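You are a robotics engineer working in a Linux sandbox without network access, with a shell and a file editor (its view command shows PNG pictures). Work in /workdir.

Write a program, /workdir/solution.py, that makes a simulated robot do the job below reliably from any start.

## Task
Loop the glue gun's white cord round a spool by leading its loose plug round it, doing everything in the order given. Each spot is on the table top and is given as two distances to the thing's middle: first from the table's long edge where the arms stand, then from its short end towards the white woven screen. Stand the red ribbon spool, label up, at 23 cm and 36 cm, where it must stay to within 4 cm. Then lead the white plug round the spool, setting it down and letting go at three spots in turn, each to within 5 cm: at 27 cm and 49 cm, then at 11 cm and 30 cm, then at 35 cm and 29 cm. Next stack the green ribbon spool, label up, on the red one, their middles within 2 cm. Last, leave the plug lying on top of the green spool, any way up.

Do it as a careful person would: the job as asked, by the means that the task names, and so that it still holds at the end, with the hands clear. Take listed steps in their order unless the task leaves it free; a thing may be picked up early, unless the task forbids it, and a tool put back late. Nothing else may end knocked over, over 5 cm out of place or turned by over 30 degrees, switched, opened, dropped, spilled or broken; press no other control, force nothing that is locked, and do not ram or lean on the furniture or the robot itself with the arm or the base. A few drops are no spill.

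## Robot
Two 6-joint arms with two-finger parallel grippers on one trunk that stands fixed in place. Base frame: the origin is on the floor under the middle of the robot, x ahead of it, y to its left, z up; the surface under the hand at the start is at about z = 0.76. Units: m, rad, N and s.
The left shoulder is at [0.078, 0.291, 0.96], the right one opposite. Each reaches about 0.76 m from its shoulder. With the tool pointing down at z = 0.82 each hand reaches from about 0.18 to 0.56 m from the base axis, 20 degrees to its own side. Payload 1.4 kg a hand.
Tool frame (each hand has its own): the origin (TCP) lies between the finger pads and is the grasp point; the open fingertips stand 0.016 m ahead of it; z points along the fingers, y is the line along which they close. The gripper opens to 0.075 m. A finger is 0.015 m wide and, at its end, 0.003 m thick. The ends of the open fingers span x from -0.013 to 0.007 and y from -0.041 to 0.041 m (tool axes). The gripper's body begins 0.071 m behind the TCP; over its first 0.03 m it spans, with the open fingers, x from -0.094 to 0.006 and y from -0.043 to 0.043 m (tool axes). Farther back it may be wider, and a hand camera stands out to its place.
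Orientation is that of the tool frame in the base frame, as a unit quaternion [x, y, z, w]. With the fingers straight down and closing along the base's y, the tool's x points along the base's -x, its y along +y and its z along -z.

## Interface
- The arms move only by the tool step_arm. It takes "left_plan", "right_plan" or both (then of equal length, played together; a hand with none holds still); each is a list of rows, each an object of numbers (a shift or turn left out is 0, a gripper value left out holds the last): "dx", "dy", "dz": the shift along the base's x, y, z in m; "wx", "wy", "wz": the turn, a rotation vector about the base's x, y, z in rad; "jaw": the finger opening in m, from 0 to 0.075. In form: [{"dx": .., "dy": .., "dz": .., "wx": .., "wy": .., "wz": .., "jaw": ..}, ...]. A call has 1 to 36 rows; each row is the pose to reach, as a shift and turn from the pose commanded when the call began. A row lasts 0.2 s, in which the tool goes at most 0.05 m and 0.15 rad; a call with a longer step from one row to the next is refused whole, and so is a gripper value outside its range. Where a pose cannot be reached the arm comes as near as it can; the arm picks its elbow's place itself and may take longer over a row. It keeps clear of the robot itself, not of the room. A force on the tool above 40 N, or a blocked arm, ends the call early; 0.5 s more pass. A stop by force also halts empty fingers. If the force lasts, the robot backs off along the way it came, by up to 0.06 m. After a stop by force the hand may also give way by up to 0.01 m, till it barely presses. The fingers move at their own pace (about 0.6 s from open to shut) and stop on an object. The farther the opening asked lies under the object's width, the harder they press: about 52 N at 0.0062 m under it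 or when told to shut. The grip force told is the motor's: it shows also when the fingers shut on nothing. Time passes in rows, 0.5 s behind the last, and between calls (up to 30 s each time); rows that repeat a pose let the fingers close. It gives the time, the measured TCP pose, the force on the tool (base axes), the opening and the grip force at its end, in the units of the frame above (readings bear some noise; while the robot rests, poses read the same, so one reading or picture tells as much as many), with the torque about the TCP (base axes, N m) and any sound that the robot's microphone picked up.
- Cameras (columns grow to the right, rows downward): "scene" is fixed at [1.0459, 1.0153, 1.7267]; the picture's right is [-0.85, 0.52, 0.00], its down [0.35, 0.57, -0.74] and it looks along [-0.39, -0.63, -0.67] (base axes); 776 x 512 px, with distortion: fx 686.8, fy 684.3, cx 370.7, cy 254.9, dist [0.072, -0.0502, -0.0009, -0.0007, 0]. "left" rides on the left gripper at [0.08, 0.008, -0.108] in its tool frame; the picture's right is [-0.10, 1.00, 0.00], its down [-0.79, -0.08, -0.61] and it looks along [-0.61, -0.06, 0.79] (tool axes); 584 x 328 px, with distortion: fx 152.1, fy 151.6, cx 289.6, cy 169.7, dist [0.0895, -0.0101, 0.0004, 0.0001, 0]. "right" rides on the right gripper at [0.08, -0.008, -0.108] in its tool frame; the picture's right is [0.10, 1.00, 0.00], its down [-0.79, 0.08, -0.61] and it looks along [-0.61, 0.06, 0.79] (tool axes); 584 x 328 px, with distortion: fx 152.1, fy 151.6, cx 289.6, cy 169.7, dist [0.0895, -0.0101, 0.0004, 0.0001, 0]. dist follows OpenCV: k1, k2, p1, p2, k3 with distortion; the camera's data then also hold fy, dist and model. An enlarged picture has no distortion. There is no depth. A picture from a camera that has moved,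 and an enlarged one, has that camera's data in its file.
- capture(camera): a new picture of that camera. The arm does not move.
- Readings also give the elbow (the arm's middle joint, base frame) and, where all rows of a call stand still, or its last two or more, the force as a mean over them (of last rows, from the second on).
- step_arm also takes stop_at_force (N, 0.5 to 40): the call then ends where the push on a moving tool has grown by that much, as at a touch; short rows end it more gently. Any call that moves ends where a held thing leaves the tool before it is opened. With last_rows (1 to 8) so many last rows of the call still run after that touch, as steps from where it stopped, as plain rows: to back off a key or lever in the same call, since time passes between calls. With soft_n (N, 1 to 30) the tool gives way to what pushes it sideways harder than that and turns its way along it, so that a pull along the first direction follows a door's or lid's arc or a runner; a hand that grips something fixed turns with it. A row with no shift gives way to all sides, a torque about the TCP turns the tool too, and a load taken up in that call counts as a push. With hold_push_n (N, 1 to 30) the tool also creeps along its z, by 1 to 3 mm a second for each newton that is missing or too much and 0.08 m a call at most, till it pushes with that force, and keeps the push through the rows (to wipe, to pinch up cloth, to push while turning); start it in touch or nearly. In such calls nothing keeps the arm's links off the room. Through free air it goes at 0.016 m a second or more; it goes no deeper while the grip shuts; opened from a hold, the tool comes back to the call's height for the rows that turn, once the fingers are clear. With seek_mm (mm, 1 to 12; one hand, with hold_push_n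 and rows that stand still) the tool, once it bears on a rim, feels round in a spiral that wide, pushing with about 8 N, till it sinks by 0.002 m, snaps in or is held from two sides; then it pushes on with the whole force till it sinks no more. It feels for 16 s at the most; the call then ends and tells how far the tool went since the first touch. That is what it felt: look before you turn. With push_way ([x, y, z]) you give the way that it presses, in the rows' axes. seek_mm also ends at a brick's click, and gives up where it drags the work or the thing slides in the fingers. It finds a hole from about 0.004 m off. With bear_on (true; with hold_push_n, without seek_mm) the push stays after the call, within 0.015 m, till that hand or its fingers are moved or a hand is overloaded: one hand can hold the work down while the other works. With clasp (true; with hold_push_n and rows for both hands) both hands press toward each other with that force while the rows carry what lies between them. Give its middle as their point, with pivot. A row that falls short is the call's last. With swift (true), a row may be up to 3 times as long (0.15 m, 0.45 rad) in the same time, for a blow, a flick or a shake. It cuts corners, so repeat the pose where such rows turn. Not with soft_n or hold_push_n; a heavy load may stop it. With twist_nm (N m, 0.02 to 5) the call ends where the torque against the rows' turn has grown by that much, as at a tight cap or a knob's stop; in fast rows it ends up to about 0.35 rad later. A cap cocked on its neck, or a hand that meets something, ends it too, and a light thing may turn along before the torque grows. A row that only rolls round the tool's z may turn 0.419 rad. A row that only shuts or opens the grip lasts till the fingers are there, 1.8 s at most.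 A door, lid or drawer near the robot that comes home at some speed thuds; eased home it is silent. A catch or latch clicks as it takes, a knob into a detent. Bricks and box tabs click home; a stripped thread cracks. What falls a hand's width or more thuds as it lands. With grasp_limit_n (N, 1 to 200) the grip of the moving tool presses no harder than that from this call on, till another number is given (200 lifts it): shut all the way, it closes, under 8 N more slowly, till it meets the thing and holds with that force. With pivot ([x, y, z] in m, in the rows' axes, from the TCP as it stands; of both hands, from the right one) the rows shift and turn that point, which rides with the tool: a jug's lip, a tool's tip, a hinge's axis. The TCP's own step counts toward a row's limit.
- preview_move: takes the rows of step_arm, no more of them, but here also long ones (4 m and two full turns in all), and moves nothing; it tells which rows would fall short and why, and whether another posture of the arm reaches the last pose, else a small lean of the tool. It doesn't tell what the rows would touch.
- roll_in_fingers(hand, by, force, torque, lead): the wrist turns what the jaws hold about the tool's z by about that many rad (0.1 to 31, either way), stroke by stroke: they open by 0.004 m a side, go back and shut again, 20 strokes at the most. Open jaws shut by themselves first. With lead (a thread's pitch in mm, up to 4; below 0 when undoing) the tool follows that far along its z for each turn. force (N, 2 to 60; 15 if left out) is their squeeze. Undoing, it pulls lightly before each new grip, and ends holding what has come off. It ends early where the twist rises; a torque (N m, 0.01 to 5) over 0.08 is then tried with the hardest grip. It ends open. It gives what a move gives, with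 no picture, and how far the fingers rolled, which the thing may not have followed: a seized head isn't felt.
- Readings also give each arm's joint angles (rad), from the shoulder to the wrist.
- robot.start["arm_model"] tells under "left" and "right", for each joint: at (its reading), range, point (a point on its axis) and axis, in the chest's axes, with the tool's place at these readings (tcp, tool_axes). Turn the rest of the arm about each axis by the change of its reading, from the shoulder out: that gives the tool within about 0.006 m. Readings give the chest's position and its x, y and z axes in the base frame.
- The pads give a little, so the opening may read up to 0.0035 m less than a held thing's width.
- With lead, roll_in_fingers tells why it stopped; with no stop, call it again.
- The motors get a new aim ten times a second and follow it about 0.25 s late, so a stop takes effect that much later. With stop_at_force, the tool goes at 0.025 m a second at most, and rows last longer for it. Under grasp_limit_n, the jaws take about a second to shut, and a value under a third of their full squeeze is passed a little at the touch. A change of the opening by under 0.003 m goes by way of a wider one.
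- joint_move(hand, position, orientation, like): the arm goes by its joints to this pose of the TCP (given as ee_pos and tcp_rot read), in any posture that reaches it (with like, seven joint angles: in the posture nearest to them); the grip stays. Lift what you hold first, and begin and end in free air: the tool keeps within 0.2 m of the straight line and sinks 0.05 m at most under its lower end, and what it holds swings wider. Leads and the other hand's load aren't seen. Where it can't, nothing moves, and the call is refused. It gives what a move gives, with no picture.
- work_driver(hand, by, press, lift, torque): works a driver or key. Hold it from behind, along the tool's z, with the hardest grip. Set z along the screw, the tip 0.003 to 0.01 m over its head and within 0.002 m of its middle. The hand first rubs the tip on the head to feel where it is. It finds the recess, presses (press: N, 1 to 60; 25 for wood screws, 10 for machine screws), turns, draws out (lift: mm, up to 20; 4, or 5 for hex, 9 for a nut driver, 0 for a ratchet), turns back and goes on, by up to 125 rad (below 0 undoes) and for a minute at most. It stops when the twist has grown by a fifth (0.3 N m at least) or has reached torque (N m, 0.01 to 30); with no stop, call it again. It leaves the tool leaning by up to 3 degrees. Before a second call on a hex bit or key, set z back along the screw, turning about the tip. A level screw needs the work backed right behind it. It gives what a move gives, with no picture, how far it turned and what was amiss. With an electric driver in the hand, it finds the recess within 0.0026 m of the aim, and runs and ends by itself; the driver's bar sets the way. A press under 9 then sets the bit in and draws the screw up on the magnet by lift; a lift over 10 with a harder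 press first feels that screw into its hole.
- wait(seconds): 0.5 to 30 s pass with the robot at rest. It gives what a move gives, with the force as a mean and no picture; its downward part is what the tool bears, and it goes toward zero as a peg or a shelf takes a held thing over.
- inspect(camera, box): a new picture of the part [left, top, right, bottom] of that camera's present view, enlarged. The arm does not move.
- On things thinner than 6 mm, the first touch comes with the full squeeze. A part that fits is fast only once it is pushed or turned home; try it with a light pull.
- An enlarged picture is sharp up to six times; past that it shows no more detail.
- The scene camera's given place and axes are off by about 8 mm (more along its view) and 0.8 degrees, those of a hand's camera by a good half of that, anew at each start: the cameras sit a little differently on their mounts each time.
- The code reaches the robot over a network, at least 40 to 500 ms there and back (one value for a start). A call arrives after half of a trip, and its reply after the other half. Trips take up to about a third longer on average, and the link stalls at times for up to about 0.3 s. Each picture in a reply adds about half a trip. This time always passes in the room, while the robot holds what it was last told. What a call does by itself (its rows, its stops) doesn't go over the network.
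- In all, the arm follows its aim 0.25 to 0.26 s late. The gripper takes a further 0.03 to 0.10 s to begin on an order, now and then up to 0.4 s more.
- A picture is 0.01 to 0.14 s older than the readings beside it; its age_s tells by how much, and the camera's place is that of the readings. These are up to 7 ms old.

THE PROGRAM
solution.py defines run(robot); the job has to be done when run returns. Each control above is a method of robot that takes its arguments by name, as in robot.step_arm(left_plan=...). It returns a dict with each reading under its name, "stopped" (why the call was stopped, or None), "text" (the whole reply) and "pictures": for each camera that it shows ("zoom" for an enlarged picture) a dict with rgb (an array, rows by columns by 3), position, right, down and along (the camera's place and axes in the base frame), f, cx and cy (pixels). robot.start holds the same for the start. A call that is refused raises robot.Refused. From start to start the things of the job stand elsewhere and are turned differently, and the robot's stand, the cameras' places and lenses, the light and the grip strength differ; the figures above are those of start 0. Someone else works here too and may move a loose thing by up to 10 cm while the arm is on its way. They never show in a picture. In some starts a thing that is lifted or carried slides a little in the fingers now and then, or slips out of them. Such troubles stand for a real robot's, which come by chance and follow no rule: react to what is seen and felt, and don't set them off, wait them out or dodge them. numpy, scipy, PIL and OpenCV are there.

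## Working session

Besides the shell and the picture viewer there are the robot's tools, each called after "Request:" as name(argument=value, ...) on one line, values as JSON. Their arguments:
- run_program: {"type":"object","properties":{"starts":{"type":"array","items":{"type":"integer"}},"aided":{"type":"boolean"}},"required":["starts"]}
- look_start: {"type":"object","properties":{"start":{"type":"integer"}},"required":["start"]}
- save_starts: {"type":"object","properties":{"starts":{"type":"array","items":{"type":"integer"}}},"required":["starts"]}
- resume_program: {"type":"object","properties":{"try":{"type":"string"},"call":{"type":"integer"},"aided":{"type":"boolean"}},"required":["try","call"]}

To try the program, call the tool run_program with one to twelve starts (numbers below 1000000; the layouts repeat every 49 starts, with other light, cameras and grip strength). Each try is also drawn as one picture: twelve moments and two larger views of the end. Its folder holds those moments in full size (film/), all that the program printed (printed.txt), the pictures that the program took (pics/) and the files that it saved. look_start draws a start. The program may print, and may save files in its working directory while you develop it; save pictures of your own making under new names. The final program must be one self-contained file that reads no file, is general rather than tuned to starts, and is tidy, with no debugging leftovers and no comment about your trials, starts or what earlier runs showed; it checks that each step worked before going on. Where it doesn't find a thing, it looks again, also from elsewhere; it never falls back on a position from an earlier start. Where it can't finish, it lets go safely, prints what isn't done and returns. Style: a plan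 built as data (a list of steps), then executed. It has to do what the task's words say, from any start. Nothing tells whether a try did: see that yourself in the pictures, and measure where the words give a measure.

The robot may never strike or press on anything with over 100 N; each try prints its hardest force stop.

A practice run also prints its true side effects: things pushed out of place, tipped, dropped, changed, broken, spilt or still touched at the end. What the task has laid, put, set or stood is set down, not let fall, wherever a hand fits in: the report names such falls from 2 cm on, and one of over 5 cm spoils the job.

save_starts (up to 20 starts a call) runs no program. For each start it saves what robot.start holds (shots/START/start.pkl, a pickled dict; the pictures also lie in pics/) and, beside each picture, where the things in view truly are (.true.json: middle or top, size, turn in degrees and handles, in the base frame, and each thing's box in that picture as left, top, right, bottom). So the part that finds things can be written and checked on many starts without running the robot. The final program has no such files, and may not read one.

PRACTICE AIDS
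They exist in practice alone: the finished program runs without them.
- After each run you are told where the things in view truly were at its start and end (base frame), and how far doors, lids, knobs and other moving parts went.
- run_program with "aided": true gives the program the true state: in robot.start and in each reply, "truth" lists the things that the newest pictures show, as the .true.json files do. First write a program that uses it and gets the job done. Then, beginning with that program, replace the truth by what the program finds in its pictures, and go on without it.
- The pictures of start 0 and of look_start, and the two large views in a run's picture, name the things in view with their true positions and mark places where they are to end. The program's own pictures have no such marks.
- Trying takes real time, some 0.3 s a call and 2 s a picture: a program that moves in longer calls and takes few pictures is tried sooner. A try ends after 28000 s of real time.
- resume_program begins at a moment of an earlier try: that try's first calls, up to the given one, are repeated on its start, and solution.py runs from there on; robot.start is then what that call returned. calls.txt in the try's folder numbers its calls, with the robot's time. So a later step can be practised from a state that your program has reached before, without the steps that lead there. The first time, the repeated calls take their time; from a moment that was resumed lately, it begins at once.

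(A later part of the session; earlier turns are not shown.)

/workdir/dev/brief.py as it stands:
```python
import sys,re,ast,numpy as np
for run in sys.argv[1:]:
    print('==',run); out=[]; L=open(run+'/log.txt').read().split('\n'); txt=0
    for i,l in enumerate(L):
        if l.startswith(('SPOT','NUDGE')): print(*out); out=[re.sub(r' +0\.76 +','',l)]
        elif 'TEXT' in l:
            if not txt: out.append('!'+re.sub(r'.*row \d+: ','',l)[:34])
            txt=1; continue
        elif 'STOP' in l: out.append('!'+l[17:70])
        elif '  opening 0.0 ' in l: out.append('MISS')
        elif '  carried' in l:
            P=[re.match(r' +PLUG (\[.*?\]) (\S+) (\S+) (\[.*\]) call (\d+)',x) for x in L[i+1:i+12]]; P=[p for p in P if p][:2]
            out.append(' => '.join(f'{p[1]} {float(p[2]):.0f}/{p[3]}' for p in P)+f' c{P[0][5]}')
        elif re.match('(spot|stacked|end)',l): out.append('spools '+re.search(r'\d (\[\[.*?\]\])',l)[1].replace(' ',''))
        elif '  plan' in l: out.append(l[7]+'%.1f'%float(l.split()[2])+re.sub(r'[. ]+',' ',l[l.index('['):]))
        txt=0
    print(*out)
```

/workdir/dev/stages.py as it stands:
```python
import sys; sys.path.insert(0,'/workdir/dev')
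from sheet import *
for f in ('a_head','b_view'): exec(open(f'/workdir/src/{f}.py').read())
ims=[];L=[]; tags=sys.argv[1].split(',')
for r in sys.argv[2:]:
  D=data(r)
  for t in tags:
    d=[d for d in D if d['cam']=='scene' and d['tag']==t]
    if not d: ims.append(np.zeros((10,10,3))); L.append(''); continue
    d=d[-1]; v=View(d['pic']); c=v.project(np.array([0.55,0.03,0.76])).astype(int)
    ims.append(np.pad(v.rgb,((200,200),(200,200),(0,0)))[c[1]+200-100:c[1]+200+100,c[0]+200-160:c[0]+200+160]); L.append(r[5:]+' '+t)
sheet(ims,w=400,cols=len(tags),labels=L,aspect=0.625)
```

```bash
cd /workdir && python3 dev/brief.py runs/016_start*; python3 dev/stages.py spot2,spot3,stacked,end runs/016_start*
```

```text
== runs/016_start0

SPOT1 [ 0.4635 -0.0329] l4.3[-52 23 11 103 ] r0.3[46 -0 -0 -0 ] [0.471, -0.033, 0.781] 154/3 => [0.473, -0.033, 0.78] 170/2 c54 spools [[0.428,0.08,0.777],[0.334,-0.108,0.777]]
SPOT2 [0.3016 0.1555] r4.0[40 -0 -6 26 ] [0.32, 0.148, 0.781] 151/2 => [0.321, 0.147, 0.78] 166/0 c80 spools [[0.428,0.08,0.777],[0.334,-0.108,0.777]]
SPOT3 [0.5415 0.1679] l1.2[ 6 -0 11 26 ] !the arm would meet the other arm;  [0.536, 0.181, 0.78] 48/2 => [0.526, 0.185, 0.78] 62/6 c121 spools [[0.464,0.108,0.777],[0.334,-0.108,0.777]] spools [[0.464,0.108,0.777],[0.469,0.104,0.811]] l0.1[11 -0 -0 -0 ] r4.9[ 57 17 -17 95 ] [0.474, 0.114, 0.848] 5/7 => [0.542, 0.256, 0.78] 87/8 c175 spools [[0.504,0.137,0.777],[0.508,0.132,0.811]]
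== runs/016_start10
!the arm would meet the robot's bod
SPOT1 [ 0.4357 -0.0884] l1.9[-57 -6 -11 -43 ] r0.2[-29 -0 -0 -0 ] [0.473, -0.074, 0.774] -79/50 => [0.527, -0.054, 0.778] -60/66 c57 l1.0[-46 -11 -0 -34 ] r0.1[-17 -0 -0 -0 ] [0.439, -0.09, 0.778] -59/66 => [0.444, -0.094, 0.778] -43/65 c77 spools [[0.386,0.038,0.777],[0.331,-0.146,0.777]]
SPOT2 [0.2625 0.0896] r6.3[-52 6 -0 60 ] [0.272, 0.094, 0.778] -34/65 => [0.227, 0.072, 0.779] -73/24 c107 !the arm would meet the robot's bod spools [[0.391,0.041,0.777],[0.331,-0.146,0.777]]
NUDGE r8.5[ 0 29 6 77 ] !the arm would meet the other arm;  !the arm would meet the other arm;  !the arm would meet the other arm;  [0.249, 0.078, 0.78] -13/19 => [0.249, 0.08, 0.778] -17/64 c140
SPOT3 [0.5011 0.1168] l2.0[-6 -6 -0 17 ] !the arm would meet the other arm;  !the arm would meet the other arm;  [0.507, 0.109, 0.779] -138/59 => [0.519, 0.082, 0.778] -67/68 c173 spools [[0.391,0.041,0.777],[0.33,-0.146,0.777]]
NUDGE l6.4[ 23 29 -11 77 ] [0.504, 0.108, 0.779] -11/62 => [0.492, 0.119, 0.778] -66/69 c206 spools [[0.391,0.041,0.777],[0.384,0.042,0.811]] l0.0[-6 -0 -0 -0 ] r1.1[-40 -23 -0 9 ] !stopped in row 14 (left hand): the held thing left th [0.509, 0.114, 0.777] -68/70 => [0.509, 0.114, 0.777] -68/70 c263 spools [[0.389,0.04,0.777],[0.376,0.037,0.811]]
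== runs/016_start11

SPOT1 [ 0.5167 -0.0909] l1.4[52 11 -6 43 ] r1.1[-52 -11 -6 -43 ] [0.521, -0.091, 0.781] -34/8 => [0.549, -0.112, 0.78] -6/1 c57
NUDGE l1.7[ 40 11 -11 52 ] r0.1[-6 -0 -0 9 ] [0.519, -0.092, 0.781] 5/4 => [0.521, -0.094, 0.78] -2/0 c78 spools [[0.475,0.04,0.777],[0.34,-0.191,0.777]]
SPOT2 [0.3501 0.0934] r2.3[-52 -0 -0 9 ] [0.35, 0.098, 0.781] -34/4 => [0.306, 0.064, 0.777] -35/49 c108 spools [[0.476,0.04,0.777],[0.307,-0.189,0.777]]
NUDGE r3.7[-52 17 -0 -77 ] !the arm would meet the robot's bod [0.303, 0.068, 0.776] -62/45 => [0.307, 0.061, 0.778] -29/50 c141 !the arm would meet the robot's bod
SPOT3 [0.5896 0.1118] l2.9[-40 -17 -0 -0 ] !the arm would meet the robot's bod !the arm would meet the other arm;  !the arm would meet the other arm;  MISS !the arm would meet the other arm;  spools [[0.485,0.063,0.777],[0.307,-0.189,0.777]]
NUDGE l0.6[46 -0 -0 34 ] !the arm would meet the other arm;  !the arm would meet the other arm;  !the arm would meet the other arm;  MISS !joint 4 at its end (1 is at the sh spools [[0.485,0.063,0.777],[0.482,0.062,0.811]] l0.1[-17 -0 -0 -0 ] r0.2[-29 -0 -0 9 ] [0.491, 0.058, 0.845] -90/38 => [0.493, 0.058, 0.846] -43/67 c218 spools [[0.486,0.063,0.777],[0.483,0.063,0.811]]
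```

View /workdir/dev/a.png

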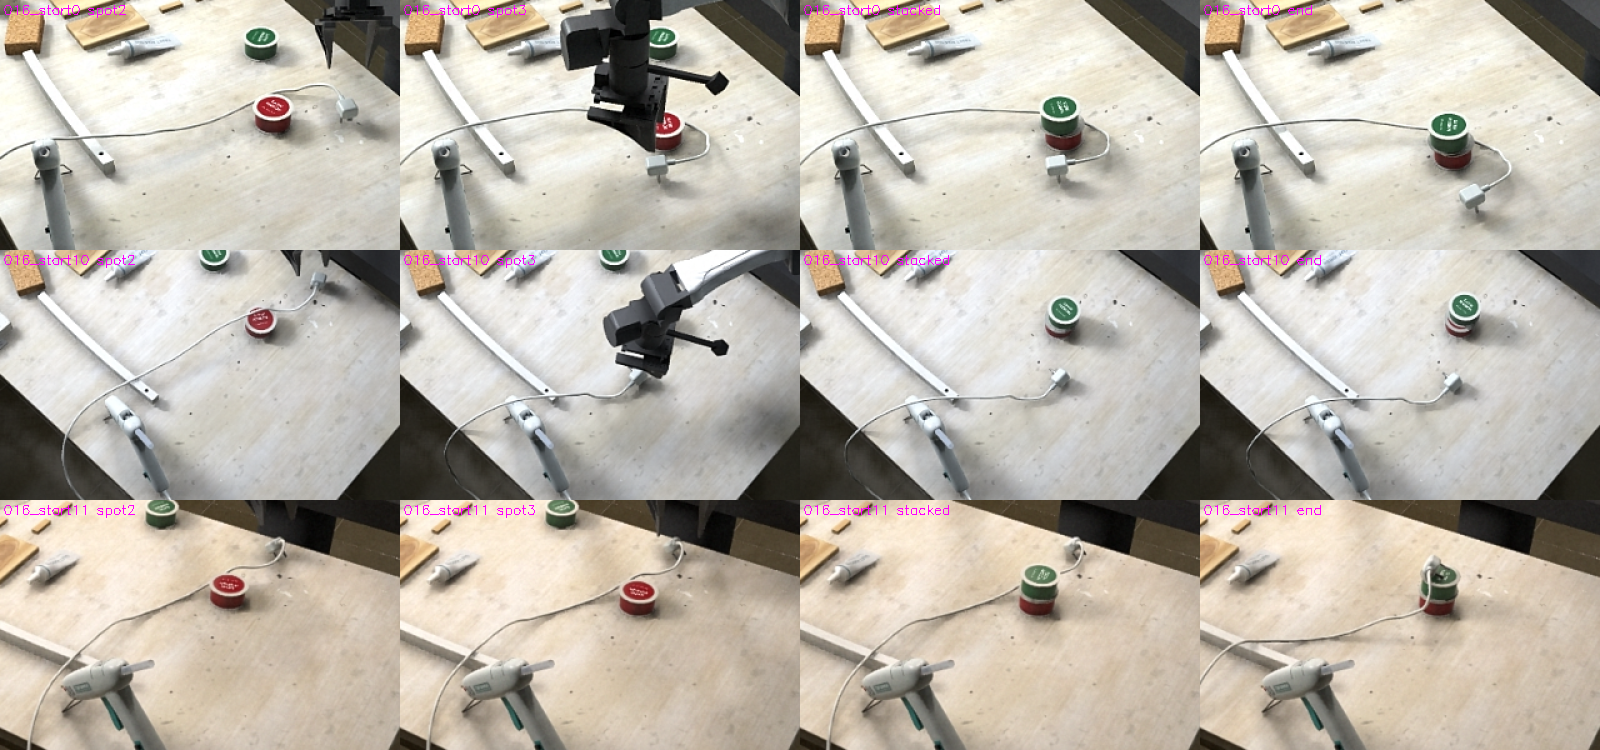

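```bash
cd /workdir && ls && ls src dev sur runs && cat build.sh && cat src/a_head.py src/b_view.py
```

```text
build.sh
dev
pics
runs
shots
solution.py
src
start0
sur
dev:
a.png
brief.py
cord.py
exp1.py
exp2.py
exp3.py
exp4.py
exp5.py
kin.py
lib0.py
lib1.py
lib2.py
m0.png
m1.png
m2.png
m2.py
m3.png
mont.py
reach.py
rec.py
resume.py
s0_left.png
s0_right.png
s0_scene.png
sheet.py
stages.py
t.py
truthplug.py
tv.py

runs:
004_start9
005_start0
005_start25
005_start8
006_start0
007_start0
008_start1
009_start0
010_start0
011_start0
012_start0
013_start0
014_start0
014_start11
015_start0
016_start0
016_start10
016_start11

src:
a_head.py
b_view.py
d_arm.py
e_job.py

sur:
cmp.py
fit.py
fit2.out
fit2.py
grid.py
model.py
pol.py
#!/bin/bash
# usage: build.sh dev/expN.py
cd /workdir
cat src/a_head.py src/b_view.py $(ls src/c_*.py 2>/dev/null) src/d_arm.py src/e_job.py dev/rec.py "$@" > solution.py
python3 -c "import ast;ast.parse(open('solution.py').read())"
"""Loop the glue gun's cord round the red spool, stack the green spool on it and lay the plug on top."""
from collections import namedtuple

import cv2
import numpy as np
from scipy import ndimage
from scipy.spatial.transform import Rotation

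UP = np.array([0.0, 0.0, 1.0])
FLAT = np.array([1.0, 1.0, 0.0])
TABLE_Z = 0.76
TRAVEL_Z = 0.875  # the hand's lowest point stays above this between places
PLINTH_X = 0.15  # the robot's own plinth ends here

# Sizes of the things, in metres.
SPOOL_RADIUS, LABEL_RADIUS, SPOOL_HEIGHT = 0.035, 0.028, 0.034

# The hand, in its tool frame.
OPEN = 0.075
FINGERTIP = np.array([0.007, 0.0, 0.016])


def unit(v):
    return v / np.linalg.norm(v, axis=-1, keepdims=True)


def gap(a, b):
    """Distance between places, seen from above."""
    return np.linalg.norm((np.asarray(a) - b)[..., :2], axis=-1)


def at_height(point, z):
    return np.array([point[0], point[1], z])


def wrap(angle):
    return (angle + np.pi) % (2 * np.pi) - np.pi


def heading(v):
    return np.arctan2(v[..., 1], v[..., 0])


def turn_z(angle):
    return Rotation.from_rotvec(np.outer(angle, UP)).as_matrix().reshape(np.shape(angle) + (3, 3))


# ---------------------------------------------------------------- seeing

class View:
    """A picture together with the geometry of the camera that took it."""

    def __init__(self, picture, shift=0.0):
        self.rgb = picture["rgb"].astype(np.float32)
        self.position = np.array(picture["position"]) + shift
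        self.axes = np.array([picture["right"], picture["down"], picture["along"]])
        self.focal = np.array([picture["f"], picture.get("fy", picture["f"])])
        self.centre = np.array([picture["cx"], picture["cy"]])
        self.dist = np.array(picture.get("dist", np.zeros(5)), float)
        self.size = np.array(self.rgb.shape[1::-1])
        self.clear = np.ones(self.rgb.shape[:2], np.uint8)

    def hide(self, solids):
        """Mark what lies behind these convex solids as not shown."""
        for corners in solids:
            cv2.fillConvexPoly(self.clear, cv2.convexHull(self.project(corners).round().astype(np.int32)), 0)

    def project(self, points):
        """Pixels of points in the base frame."""
        local = (points - self.position) @ self.axes.T
        x, y = np.moveaxis(local[..., :2] / np.maximum(local[..., 2:], 1e-4), -1, 0)
        field = np.sum((np.maximum(abs(self.centre), abs(self.size - self.centre)) / self.focal) ** 2)
        r2 = np.minimum(x * x + y * y, min(field, 4.5))
        k1, k2, _, _, k3 = self.dist
        scale = 1 + r2 * (k1 + r2 * (k2 + r2 * k3))
        return np.clip(np.stack([x * scale, y * scale], -1) * self.focal + self.centre, -2e4, 2e4)

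    def rays(self, pixels):
        flat = (np.reshape(pixels, (-1, 1, 2)) - self.centre) / self.focal
        flat = cv2.undistortPoints(flat, np.eye(3), self.dist)[:, 0]
        return unit(np.c_[flat, np.ones(len(flat))] @ self.axes).reshape(np.shape(pixels)[:-1] + (3,))

    def at_level(self, point, z):
        """Where the line of sight through a point meets the level z."""
        return self.position + (point - self.position) * (z - self.position[2]) / (point[..., 2:] - self.position[2])

    def sample(self, points):
        """The picture resampled at a grid of points, and which of them it shows."""
        pixels = self.project(points).astype(np.float32)
        shown = cv2.remap(self.clear, pixels, None, cv2.INTER_NEAREST) > 0
        return cv2.remap(self.rgb, pixels, None, cv2.INTER_LINEAR, borderMode=cv2.BORDER_REPLICATE), shown

    def from_above(self, centre, half, step):
        """The level of centre seen from above, rows along x and columns along y: picture, shown, points."""
        x, y = (np.arange(-round(h / step), round(h / step) + 1) * step for h in np.broadcast_to(half, 2))
        points = centre + np.stack(np.meshgrid(x, y, [0.0], indexing="ij"), -1)[:, :, 0]
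        return (*self.sample(points), points)


def blur(image, sigma):
    return cv2.GaussianBlur(image.astype(np.float32), (0, 0), sigma)


def correlate(image, kernel):
    return cv2.filter2D(image.astype(np.float32), -1, kernel.astype(np.float32), borderType=cv2.BORDER_CONSTANT)


def table_colour(view):
    """The colour of the bare table top in this picture."""
    rgb, shown, _ = view.from_above(np.array([0.45, 0.0, TABLE_Z]), (0.2, 0.3), 0.005)
    pixels = rgb[shown] if shown.sum() > 50 else view.rgb.reshape(-1, 3)
    light = pixels.sum(1)
    return np.median(pixels[light >= np.percentile(light, 40)], axis=0)


def find_edge(points, weight, inward, spread=0.2):
    """The straight line through the most edge points, as (point on it, inward normal), or None."""
    best = (0.0, None, None)
    for angle in np.arange(-spread, spread, 0.003):
        normal = turn_z(angle) @ inward
        offsets = points @ normal
        votes, bins = np.histogram(offsets, np.arange(-1.5, 1.5, 0.002), weights=weight)
        votes = ndimage.uniform_filter1d(votes, 3) * 3
        if votes.max() > best[0]:
            best = (votes.max(), normal, bins[votes.argmax()] + 0.001)
    support, normal, offset = best
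    if support < 0.08:
        return None
    on_line = points[abs(points @ normal - offset) < 0.004]
    middle = on_line.mean(0)
    across = np.r_[np.linalg.svd((on_line - middle)[:, :2], full_matrices=False)[2][1], 0.0]
    return middle, across * np.sign(across @ inward), support


def table_edge(view, inward, centre, half):
    """The table top's edge that faces the given way, within half of centre."""
    step = 0.002
    rgb, shown, points = view.from_above(at_height(centre, TABLE_Z), half, step)
    tone = np.log(blur(rgb, 1.0) + 8) - np.log(table_colour(view) + 8)
    light = tone.mean(2)
    like_table = shown & (light > -0.75) & (np.ptp(tone, axis=2) < 0.22)
    axis, sign = int(abs(inward[1])), int(inward.sum())
    rise = sign * np.gradient(light, axis=axis)
    inside = np.roll(ndimage.uniform_filter1d(like_table * 1.0, 13, axis), -9 * sign, axis)
    outside = np.roll(ndimage.uniform_filter1d(light, 9, axis), 6 * sign, axis)
    crest = (rise > 0.035) & (rise >= ndimage.maximum_filter1d(rise, 5, axis))
    crest &= (inside > 0.9) & (outside < np.roll(light, -4 * sign, axis) - 0.2)
    crest &= ndimage.binary_erosion(shown, iterations=5)
    return find_edge(points[crest], np.full(crest.sum(), step), inward)


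def colour_share(rgb, white, colour):
    """How red or green each pixel is, from 0 to 1."""
    r, g, b = np.moveaxis(rgb / white, -1, 0)
    if colour == "red":
        return np.clip(((r - np.maximum(g, b)) / (r + 0.1) - 0.12) / 0.2, 0, 1)
    return np.clip(((g - np.maximum(r, b - 0.03)) / (g + 0.1) - 0.04) / 0.1, 0, 1)


def ring(inner, outer):
    """An averaging kernel over a ring, radii in pixels."""
    n = int(outer) + 2
    radius = np.hypot(*np.mgrid[-n:n + 1, -n:n + 1])
    kernel = np.clip(radius - inner + 0.5, 0, 1) * np.clip(outer - radius + 0.5, 0, 1)
    return kernel / kernel.sum()


def spot_spool(view, colour, white, centre, half):
    """Rough middle of the top of the spool of this colour within half of centre, or None."""
    step = 0.003
    rgb, shown, points = view.from_above(centre, half, step)
    share = colour_share(rgb, white, colour) * shown
    score = correlate(share, ring(-1, 0.028 / step)) - 2 * correlate(share, ring(0.075 / step, 0.09 / step))
    best = np.unravel_index(score.argmax(), score.shape)
    return points[best] if score[best] > 0.3 else None


def edge_tensor(rgb, sigma, floor):
    """Strength of edges (0 to 1) times cos and sin of twice their normal's angle, and the strength itself."""
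    tone = np.log(blur(rgb, sigma) + 10)
    tone = np.dstack([tone.mean(2), 2 * (tone[..., 2] - tone[..., 0])])
    a, b = np.gradient(tone, axis=(0, 1))
    aa, bb, ab = (a * a).sum(2), (b * b).sum(2), (a * b).sum(2)
    norm = aa + bb + floor ** 2
    return (aa - bb) / norm, 2 * ab / norm, (aa + bb) / norm


def measure_spool(view, colour, white, guess):
    """Middle of a spool's top from its label and rim, whose size gives the distance; None if they don't show."""
    step = 0.0007
    rgb, shown, points = view.from_above(guess, 0.075, step)
    cos2, sin2, _ = (part * shown for part in edge_tensor(rgb, 1.2, 0.02))
    share = colour_share(rgb, white, colour) * shown
    best = (0.0, None, None)
    for scale in np.arange(0.82, 1.2, 0.01):
        label, rim = LABEL_RADIUS * scale / step, SPOOL_RADIUS * scale / step
        score = 0.5 * (correlate(share, ring(label - 5, label - 2)) - correlate(share, ring(label + 2, rim - 2)))
        for radius, weight in ((label, 0.7), (rim, 0.3)):
            kernel = ring(radius - 0.7, radius + 0.7)
            n = len(kernel) // 2
            angle = 2 * np.arctan2(*np.mgrid[-n:n + 1, -n:n + 1][::-1])
            score += weight * (correlate(cos2, kernel * np.cos(angle)) + correlate(sin2, kernel * np.sin(angle)))
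        if score.max() > best[0]:
            best = (score.max(), points[np.unravel_index(score.argmax(), score.shape)], scale)
    score, middle, scale = best
    if score < 0.3:
        return None
    return view.position + (middle - view.position) / scale, score


def camera_shift(view, pos, rot, opening):
    """How far a hand camera truly sits from its stated place (tool axes), judged by the fingertips; or None."""
    step, n = 0.00025, 28
    middle = pos + rot @ FINGERTIP
    sight = unit(middle - view.position)
    across = unit(rot[:, 1] - sight * (sight @ rot[:, 1]))
    back = np.cross(across, sight) * -np.sign(np.cross(across, sight) @ rot[:, 0])
    rows, cols = np.mgrid[-n:n + 1, -n:n + 1] * step
    tips, strengths = [], []
    for side in (-1, 1):
        nominal = middle + side * rot[:, 1] * (opening / 2 + 0.001)
        a, b = np.mgrid[-90:91, -90:91] * step
        points = nominal + a[..., None] * back + side * b[..., None] * across
        light = np.log(blur(view.sample(points)[0].mean(2), 1.0) + 10)
        inside = (rows > 0) & (cols > -0.0009 - 0.1 * rows) & (cols < 0.0011 + 0.62 * rows)
        outside = ndimage.binary_dilation(inside, iterations=7) & ~inside
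        score = correlate(light, outside / outside.sum() - inside / inside.sum())[n:-n, n:-n]
        best = np.unravel_index(score.argmax(), score.shape)
        tips.append(points[n:-n, n:-n][best])
        strengths.append(score[best])
    apart = tips[1] - tips[0]
    scale = (opening + 0.002) / np.linalg.norm(apart)
    if min(strengths) < 0.5 or abs(scale - 1) > 0.1 or abs(unit(apart) @ back) > 0.04:
        return None
    return rot.T @ (middle - view.position - scale * (np.mean(tips, 0) - view.position))
```

```bash
cd /workdir && cat src/d_arm.py
```

```text
# ---------------------------------------------------------------- moving

HAND_BALLS = np.array([(0, 0, 0), (-0.015, 0, -0.04), (-0.07, 0, -0.08), (-0.015, 0, -0.08), (-0.044, 0, -0.12),
                       (0.04, 0, -0.11), (0.08, 0, -0.108)])
BALLS = np.array([0.03, 0.045, 0.08, 0.065, 0.045, 0.02, 0.025, 0.045, 0.05, 0.04, 0.04])


def tool_rotation(bearing, pitch, yaw, roll):
    """Tool orientation from the arm's bearing and its wrist angles; all zero is fingers down, camera behind."""
    bearing, pitch, yaw, roll = np.broadcast_arrays(bearing, pitch, yaw, roll)
    lean = Rotation.from_euler("ZYX", np.stack([bearing, -pitch, yaw], -1).reshape(-1, 3)).as_matrix()
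    return (lean @ np.diag([-1.0, 1.0, -1.0]) @ turn_z(roll.ravel() * 1.0)).reshape(roll.shape + (3, 3))


def hand_outline(opening):
    """Points on the outside of the fingers, the gripper's body and the camera, in the tool frame."""
    fingers = [(x, side * (opening / 2 + thick), z) for side in (-1, 1)
               for z, thick, xs in ((0.016, 0.003, (-0.013, 0.007)), (-0.01, 0.007, (-0.025, 0.007)),
                                    (-0.04, 0.016, (-0.05, 0.007)), (-0.065, 0.026, (-0.09, -0.04, 0.007)))
               for x in xs]
    camera = [np.array([0.08, 0.0, -0.108]) + d for d in np.r_[np.eye(3), -np.eye(3)] * [0.017, 0.025, 0.017]]
    return np.array(fingers + camera + [(0.04, 0.0, -0.11), (0.006, 0.0, -0.071), (-0.094, 0.0, -0.071)])


def hand_solids(opening):
    """Convex solids that cover the fingers and the gripper's body, in the tool frame."""
    cuts = ((0.017, 0.004, -0.007), (-0.004, 0.008, -0.017), (-0.03, 0.02, -0.035), (-0.052, 0.03, -0.06), (-0.071, 0.03, -0.09))
    solids = [[(x, y, z) for x in (-0.094, 0.008) for y in (-0.062, 0.062) for z in (-0.06, -0.1)]]
    for side in (-1, 1):
        for pair in zip(cuts, cuts[1:]):
            solids.append([(x, side * (opening / 2 + y), z) for z, thick, back in pair
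                           for x in (back, 0.008) for y in (-0.001, thick)])
    return np.array(solids)


class Reach:
    """Closed-form kinematics of one arm, from the robot's own description of it."""

    def __init__(self, model, chest):
        joints = [0, 1, 3, 4, 5, 6]
        points, axes = np.array(model["point"])[joints] + chest, np.array(model["axis"])[joints]
        tcp, rot = np.array(model["tcp"]) + chest, np.array(model["tool_axes"]).T
        wrist = points[5] + axes[5] * ((points[4] - points[5]) @ axes[5])
        self.base = at_height(points[0], points[1, 2])
        self.stand_off = gap(points[1], self.base)
        self.links = np.linalg.norm(np.diff([*points[1:4], wrist], axis=0), axis=1)
        self.wrist = rot.T @ (wrist - tcp)
        ranges = np.array(model["range"])[joints[1:]]
        self.limits = ranges + (self.joints(tcp, rot)[0] - np.array(model["at"])[joints[1:]])[:, None]
        self.limits[3:] = np.diff(ranges[3:]) / 2 * [-1, 1]

    def wrist_angles(self, pos, rot):
        """Bearing, pitch, yaw and roll, as tool_rotation takes them."""
        z, x = rot[..., 2], rot[..., 0]
        out = unit((pos + rot @ self.wrist - self.base) * FLAT)
        pitch = np.arctan2((z * out).sum(-1), -z[..., 2])
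        yaw = np.arcsin(np.clip((z * np.cross(UP, out)).sum(-1), -1, 1))
        back = -out * np.cos(pitch)[..., None] - UP * np.sin(pitch)[..., None]
        roll = np.arctan2((np.cross(back, x) * z).sum(-1), (back * x).sum(-1))
        return np.stack([heading(out), pitch, yaw, roll], -1)

    def joints(self, pos, rot):
        """Shoulder, elbow and the three wrist joints for tool poses, and the span from shoulder to wrist."""
        _, pitch, yaw, roll = np.moveaxis(self.wrist_angles(pos, rot), -1, 0)
        upper, fore, link = self.links
        wrist = pos + rot @ self.wrist
        out = gap(wrist, self.base) - self.stand_off - link * np.sin(pitch)
        rise = wrist[..., 2] - self.base[2] + link * np.cos(pitch)
        span = np.hypot(out, rise)
        bend = np.arccos(np.clip((span ** 2 - upper ** 2 - fore ** 2) / (2 * upper * fore), -1, 1))
        shoulder = np.arctan2(out, rise) - np.arctan2(fore * np.sin(bend), upper + fore * np.cos(bend))
        return np.stack([shoulder, bend, np.pi - pitch - shoulder - bend, yaw, roll], -1), span

    def spare(self, pos, rot):
        """Reach left over at these tool poses; negative where a pose is out of reach or near a joint's end."""
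        q, span = self.joints(pos, rot)
        free = ((q > self.limits[:, 0] + 0.08) & (q < self.limits[:, 1] - 0.08)).all(-1)
        free &= (abs(q[..., 3]) < 0.9) & (span > 0.15)
        return np.where(free, self.links[:2].sum() - span, -1.0)

    def ease(self, pos, rot):
        """The pose, drawn in and leant outwards as far as the arm's length and its wrist demand."""
        for _ in range(8):
            q, span = self.joints(pos, rot)
            out = unit((pos + rot @ self.wrist - self.base) * FLAT)
            pos = pos - max(span - self.links[:2].sum() + 0.008, 0.0) * out
            lean = np.clip(q[2] - self.limits[2, 1] + 0.08, 0.0, 0.15)
            rot = Rotation.from_rotvec(0.6 * lean * np.cross(out, UP)).as_matrix() @ rot
        return pos, rot

    def balls(self, pos, rot):
        """Centres of the balls (radii in BALLS) that cover the hand and the forearm at these poses."""
        shoulder = self.joints(pos, rot)[0][..., :1]
        pitch = self.wrist_angles(pos, rot)[..., 1:2]
        wrist = pos + rot @ self.wrist
        out = unit((wrist - self.base) * FLAT)
        elbow = self.base + self.stand_off * out + self.links[0] * (np.sin(shoulder) * out + np.cos(shoulder) * UP)
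        joint = wrist - self.links[2] * (np.sin(pitch) * out - np.cos(pitch) * UP)
        arm = np.stack([wrist, joint, 0.67 * joint + 0.33 * elbow, 0.33 * joint + 0.67 * elbow], -2)
        return np.concatenate([pos[..., None, :] + HAND_BALLS @ np.swapaxes(rot, -1, -2), arm], -2)

    def facing(self, pos, pitch=0.0, roll=0.0):
        """The orientation that leans the fingers outwards by pitch at this place."""
        rot = tool_rotation(heading(pos - self.base), pitch, 0.0, roll)
        return tool_rotation(heading(pos + rot @ self.wrist - self.base), pitch, 0.0, roll)


class Hand:
    """One arm with its gripper and camera."""

    def __init__(self, link, name):
        start = link.robot.start
        self.link, self.name = link, name
        self.reach = Reach(start["arm_model"][name], np.array(start["chest position"]))
        self.aim = self.pose()
        self.lens = View(start["pictures"][name])
        pos, rot = self.aim
        self.mount = rot.T @ (self.lens.position - pos), self.lens.axes @ rot
        self.shifts = []

    def pose(self):
        reading = self.link.reading
        return np.array(reading[f"{self.name}_ee_pos"]), Rotation.from_quat(reading[f"{self.name}_tcp_rot"]).as_matrix()

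    def opening(self):
        return self.link.reading[f"{self.name}_opening"]

    def send(self, rows, **options):
        reading = self.link.reading = self.link.robot.step_arm(**{f"{self.name}_plan": rows}, **options)
        return not reading["stopped"] and "out of reach" not in reading["text"]

    def between(self, poses, step):
        """Poses a row apart on the way from the present aim through these, turning by the wrist's own angles."""
        way = []
        for (pos0, rot0), (pos1, rot1) in zip([self.aim] + poses, poses):
            a0, a1 = self.reach.wrist_angles(pos0, rot0), self.reach.wrist_angles(pos1, rot1)
            fine = Rotation.from_matrix(tool_rotation(*np.linspace(a0, a1, 21).T))
            turn = 20 * (fine[1:] * fine[:-1].inv()).magnitude().max()
            count = int(np.ceil(max(np.linalg.norm(pos1 - pos0) / step, turn / 0.12, 1) - 1e-6))
            way += [(pos0 + part * (pos1 - pos0), tool_rotation(*(a0 + part * (a1 - a0))))
                    for part in np.linspace(0, 1, count + 1)[1:]]
        return way

    def follow(self, poses, step=0.015, jaw=None, ease=False):
        """Move through the poses; False if the move was stopped or fell short."""
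        way = self.between(poses, step)
        if ease:
            way = self.between([self.reach.ease(*pose) for pose in way], 0.045)
        way.append(way[-1])
        while way:
            batch, way = way[:36], way[36:]
            rows = []
            for pos, rot in batch:
                values = np.r_[pos - self.aim[0], Rotation.from_matrix(rot @ self.aim[1].T).as_rotvec()]
                rows.append(dict(zip(("dx", "dy", "dz", "wx", "wy", "wz"), values.tolist())))
                if jaw is not None:
                    rows[-1]["jaw"] = jaw
            done = self.send(rows)
            self.aim = batch[-1] if done else self.pose()
            if not done:
                return False
        return True

    def error(self, pos, rot):
        now_pos, now_rot = self.pose()
        return pos - now_pos, Rotation.from_matrix(rot @ now_rot.T)

    def shift(self, by, step=0.01):
        return self.follow([(self.aim[0] + by, self.aim[1])], step)

    def settle(self, pos, rot, tolerance=(0.003, 0.003, 0.003), tries=4):
        """Correct the aim until the readings agree with the pose, within a tolerance along each tool axis."""
        for attempt in range(tries + 1):
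            shift, turn = self.error(pos, rot)
            off = abs(shift @ rot) > tolerance
            if not off.any() and turn.magnitude() < 0.04:
                return True
            aim = self.aim[0] + 0.8 * rot @ (shift @ rot * np.where(off, 1.0, 0.5))
            if attempt == tries or np.linalg.norm(aim - pos) > 0.025:
                return False
            self.follow([(aim, turn.as_matrix() @ self.aim[1])], 0.01)

    def travel(self, pos, rot, jaw=None):
        """Go to a pose, or near it, by way of the free air over the things on the table."""
        if gap(self.aim[0], pos) > 0.04 or self.error(pos, rot)[1].magnitude() > 0.3:
            overs = [(p + UP * max(TRAVEL_Z - min((p + hand_outline(OPEN) @ r.T)[:, 2].min(), p[2] - 0.02), 0.0), r)
                     for p, r in (self.aim, (pos, rot))]
            if not self.follow(overs, 0.035, jaw, ease=True):
                return False
        return self.follow([(pos, rot)], 0.02, jaw, ease=True)

    def set_jaw(self, opening, force=None):
        self.send([{"jaw": opening}] * 2, **({"grasp_limit_n": force} if force else {}))

    def look(self, point=None, radius=None):
        """A picture from the hand camera; enlarged round a point if one is given."""
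        pos, rot = self.pose()
        if point is None:
            picture = self.link.robot.capture(camera=self.name)["pictures"][self.name]
        else:
            self.lens.position, self.lens.axes = pos + rot @ self.mount[0], self.mount[1] @ rot.T
            picture = self.link.enlarge(self.name, self.lens, point, radius)
            if self.opening() > 0.05:
                shift = camera_shift(View(picture), pos, rot, self.opening())
                if shift is not None:
                    self.shifts.append(shift)
        view = View(picture, rot @ np.median(self.shifts, axis=0) if self.shifts else 0.0)
        view.hide(pos + hand_solids(self.opening()) @ rot.T)
        return view


class Link:
    """The robot and its latest readings."""

    def __init__(self, robot):
        self.robot, self.reading = robot, robot.start

    def enlarge(self, camera, lens, point, radius):
        """An enlarged picture of a ball round the point."""
        sight = unit(point - lens.position)
        side = unit(np.cross(sight, lens.axes[1]))
        pixels = lens.project(point + radius * np.array([side, -side, np.cross(sight, side), np.cross(side, sight)]))
        middle, half = pixels.mean(0), np.ptp(pixels, axis=0) / 2
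        half = lens.size / 2 * np.clip((2 * half / lens.size).max(), 1 / 6, 0.9)
        middle = np.clip(middle, half, lens.size - half)
        box = np.r_[np.ceil(middle - half), np.floor(middle + half)].astype(int).tolist()
        return self.robot.inspect(camera=camera, box=box)["pictures"]["zoom"]
```

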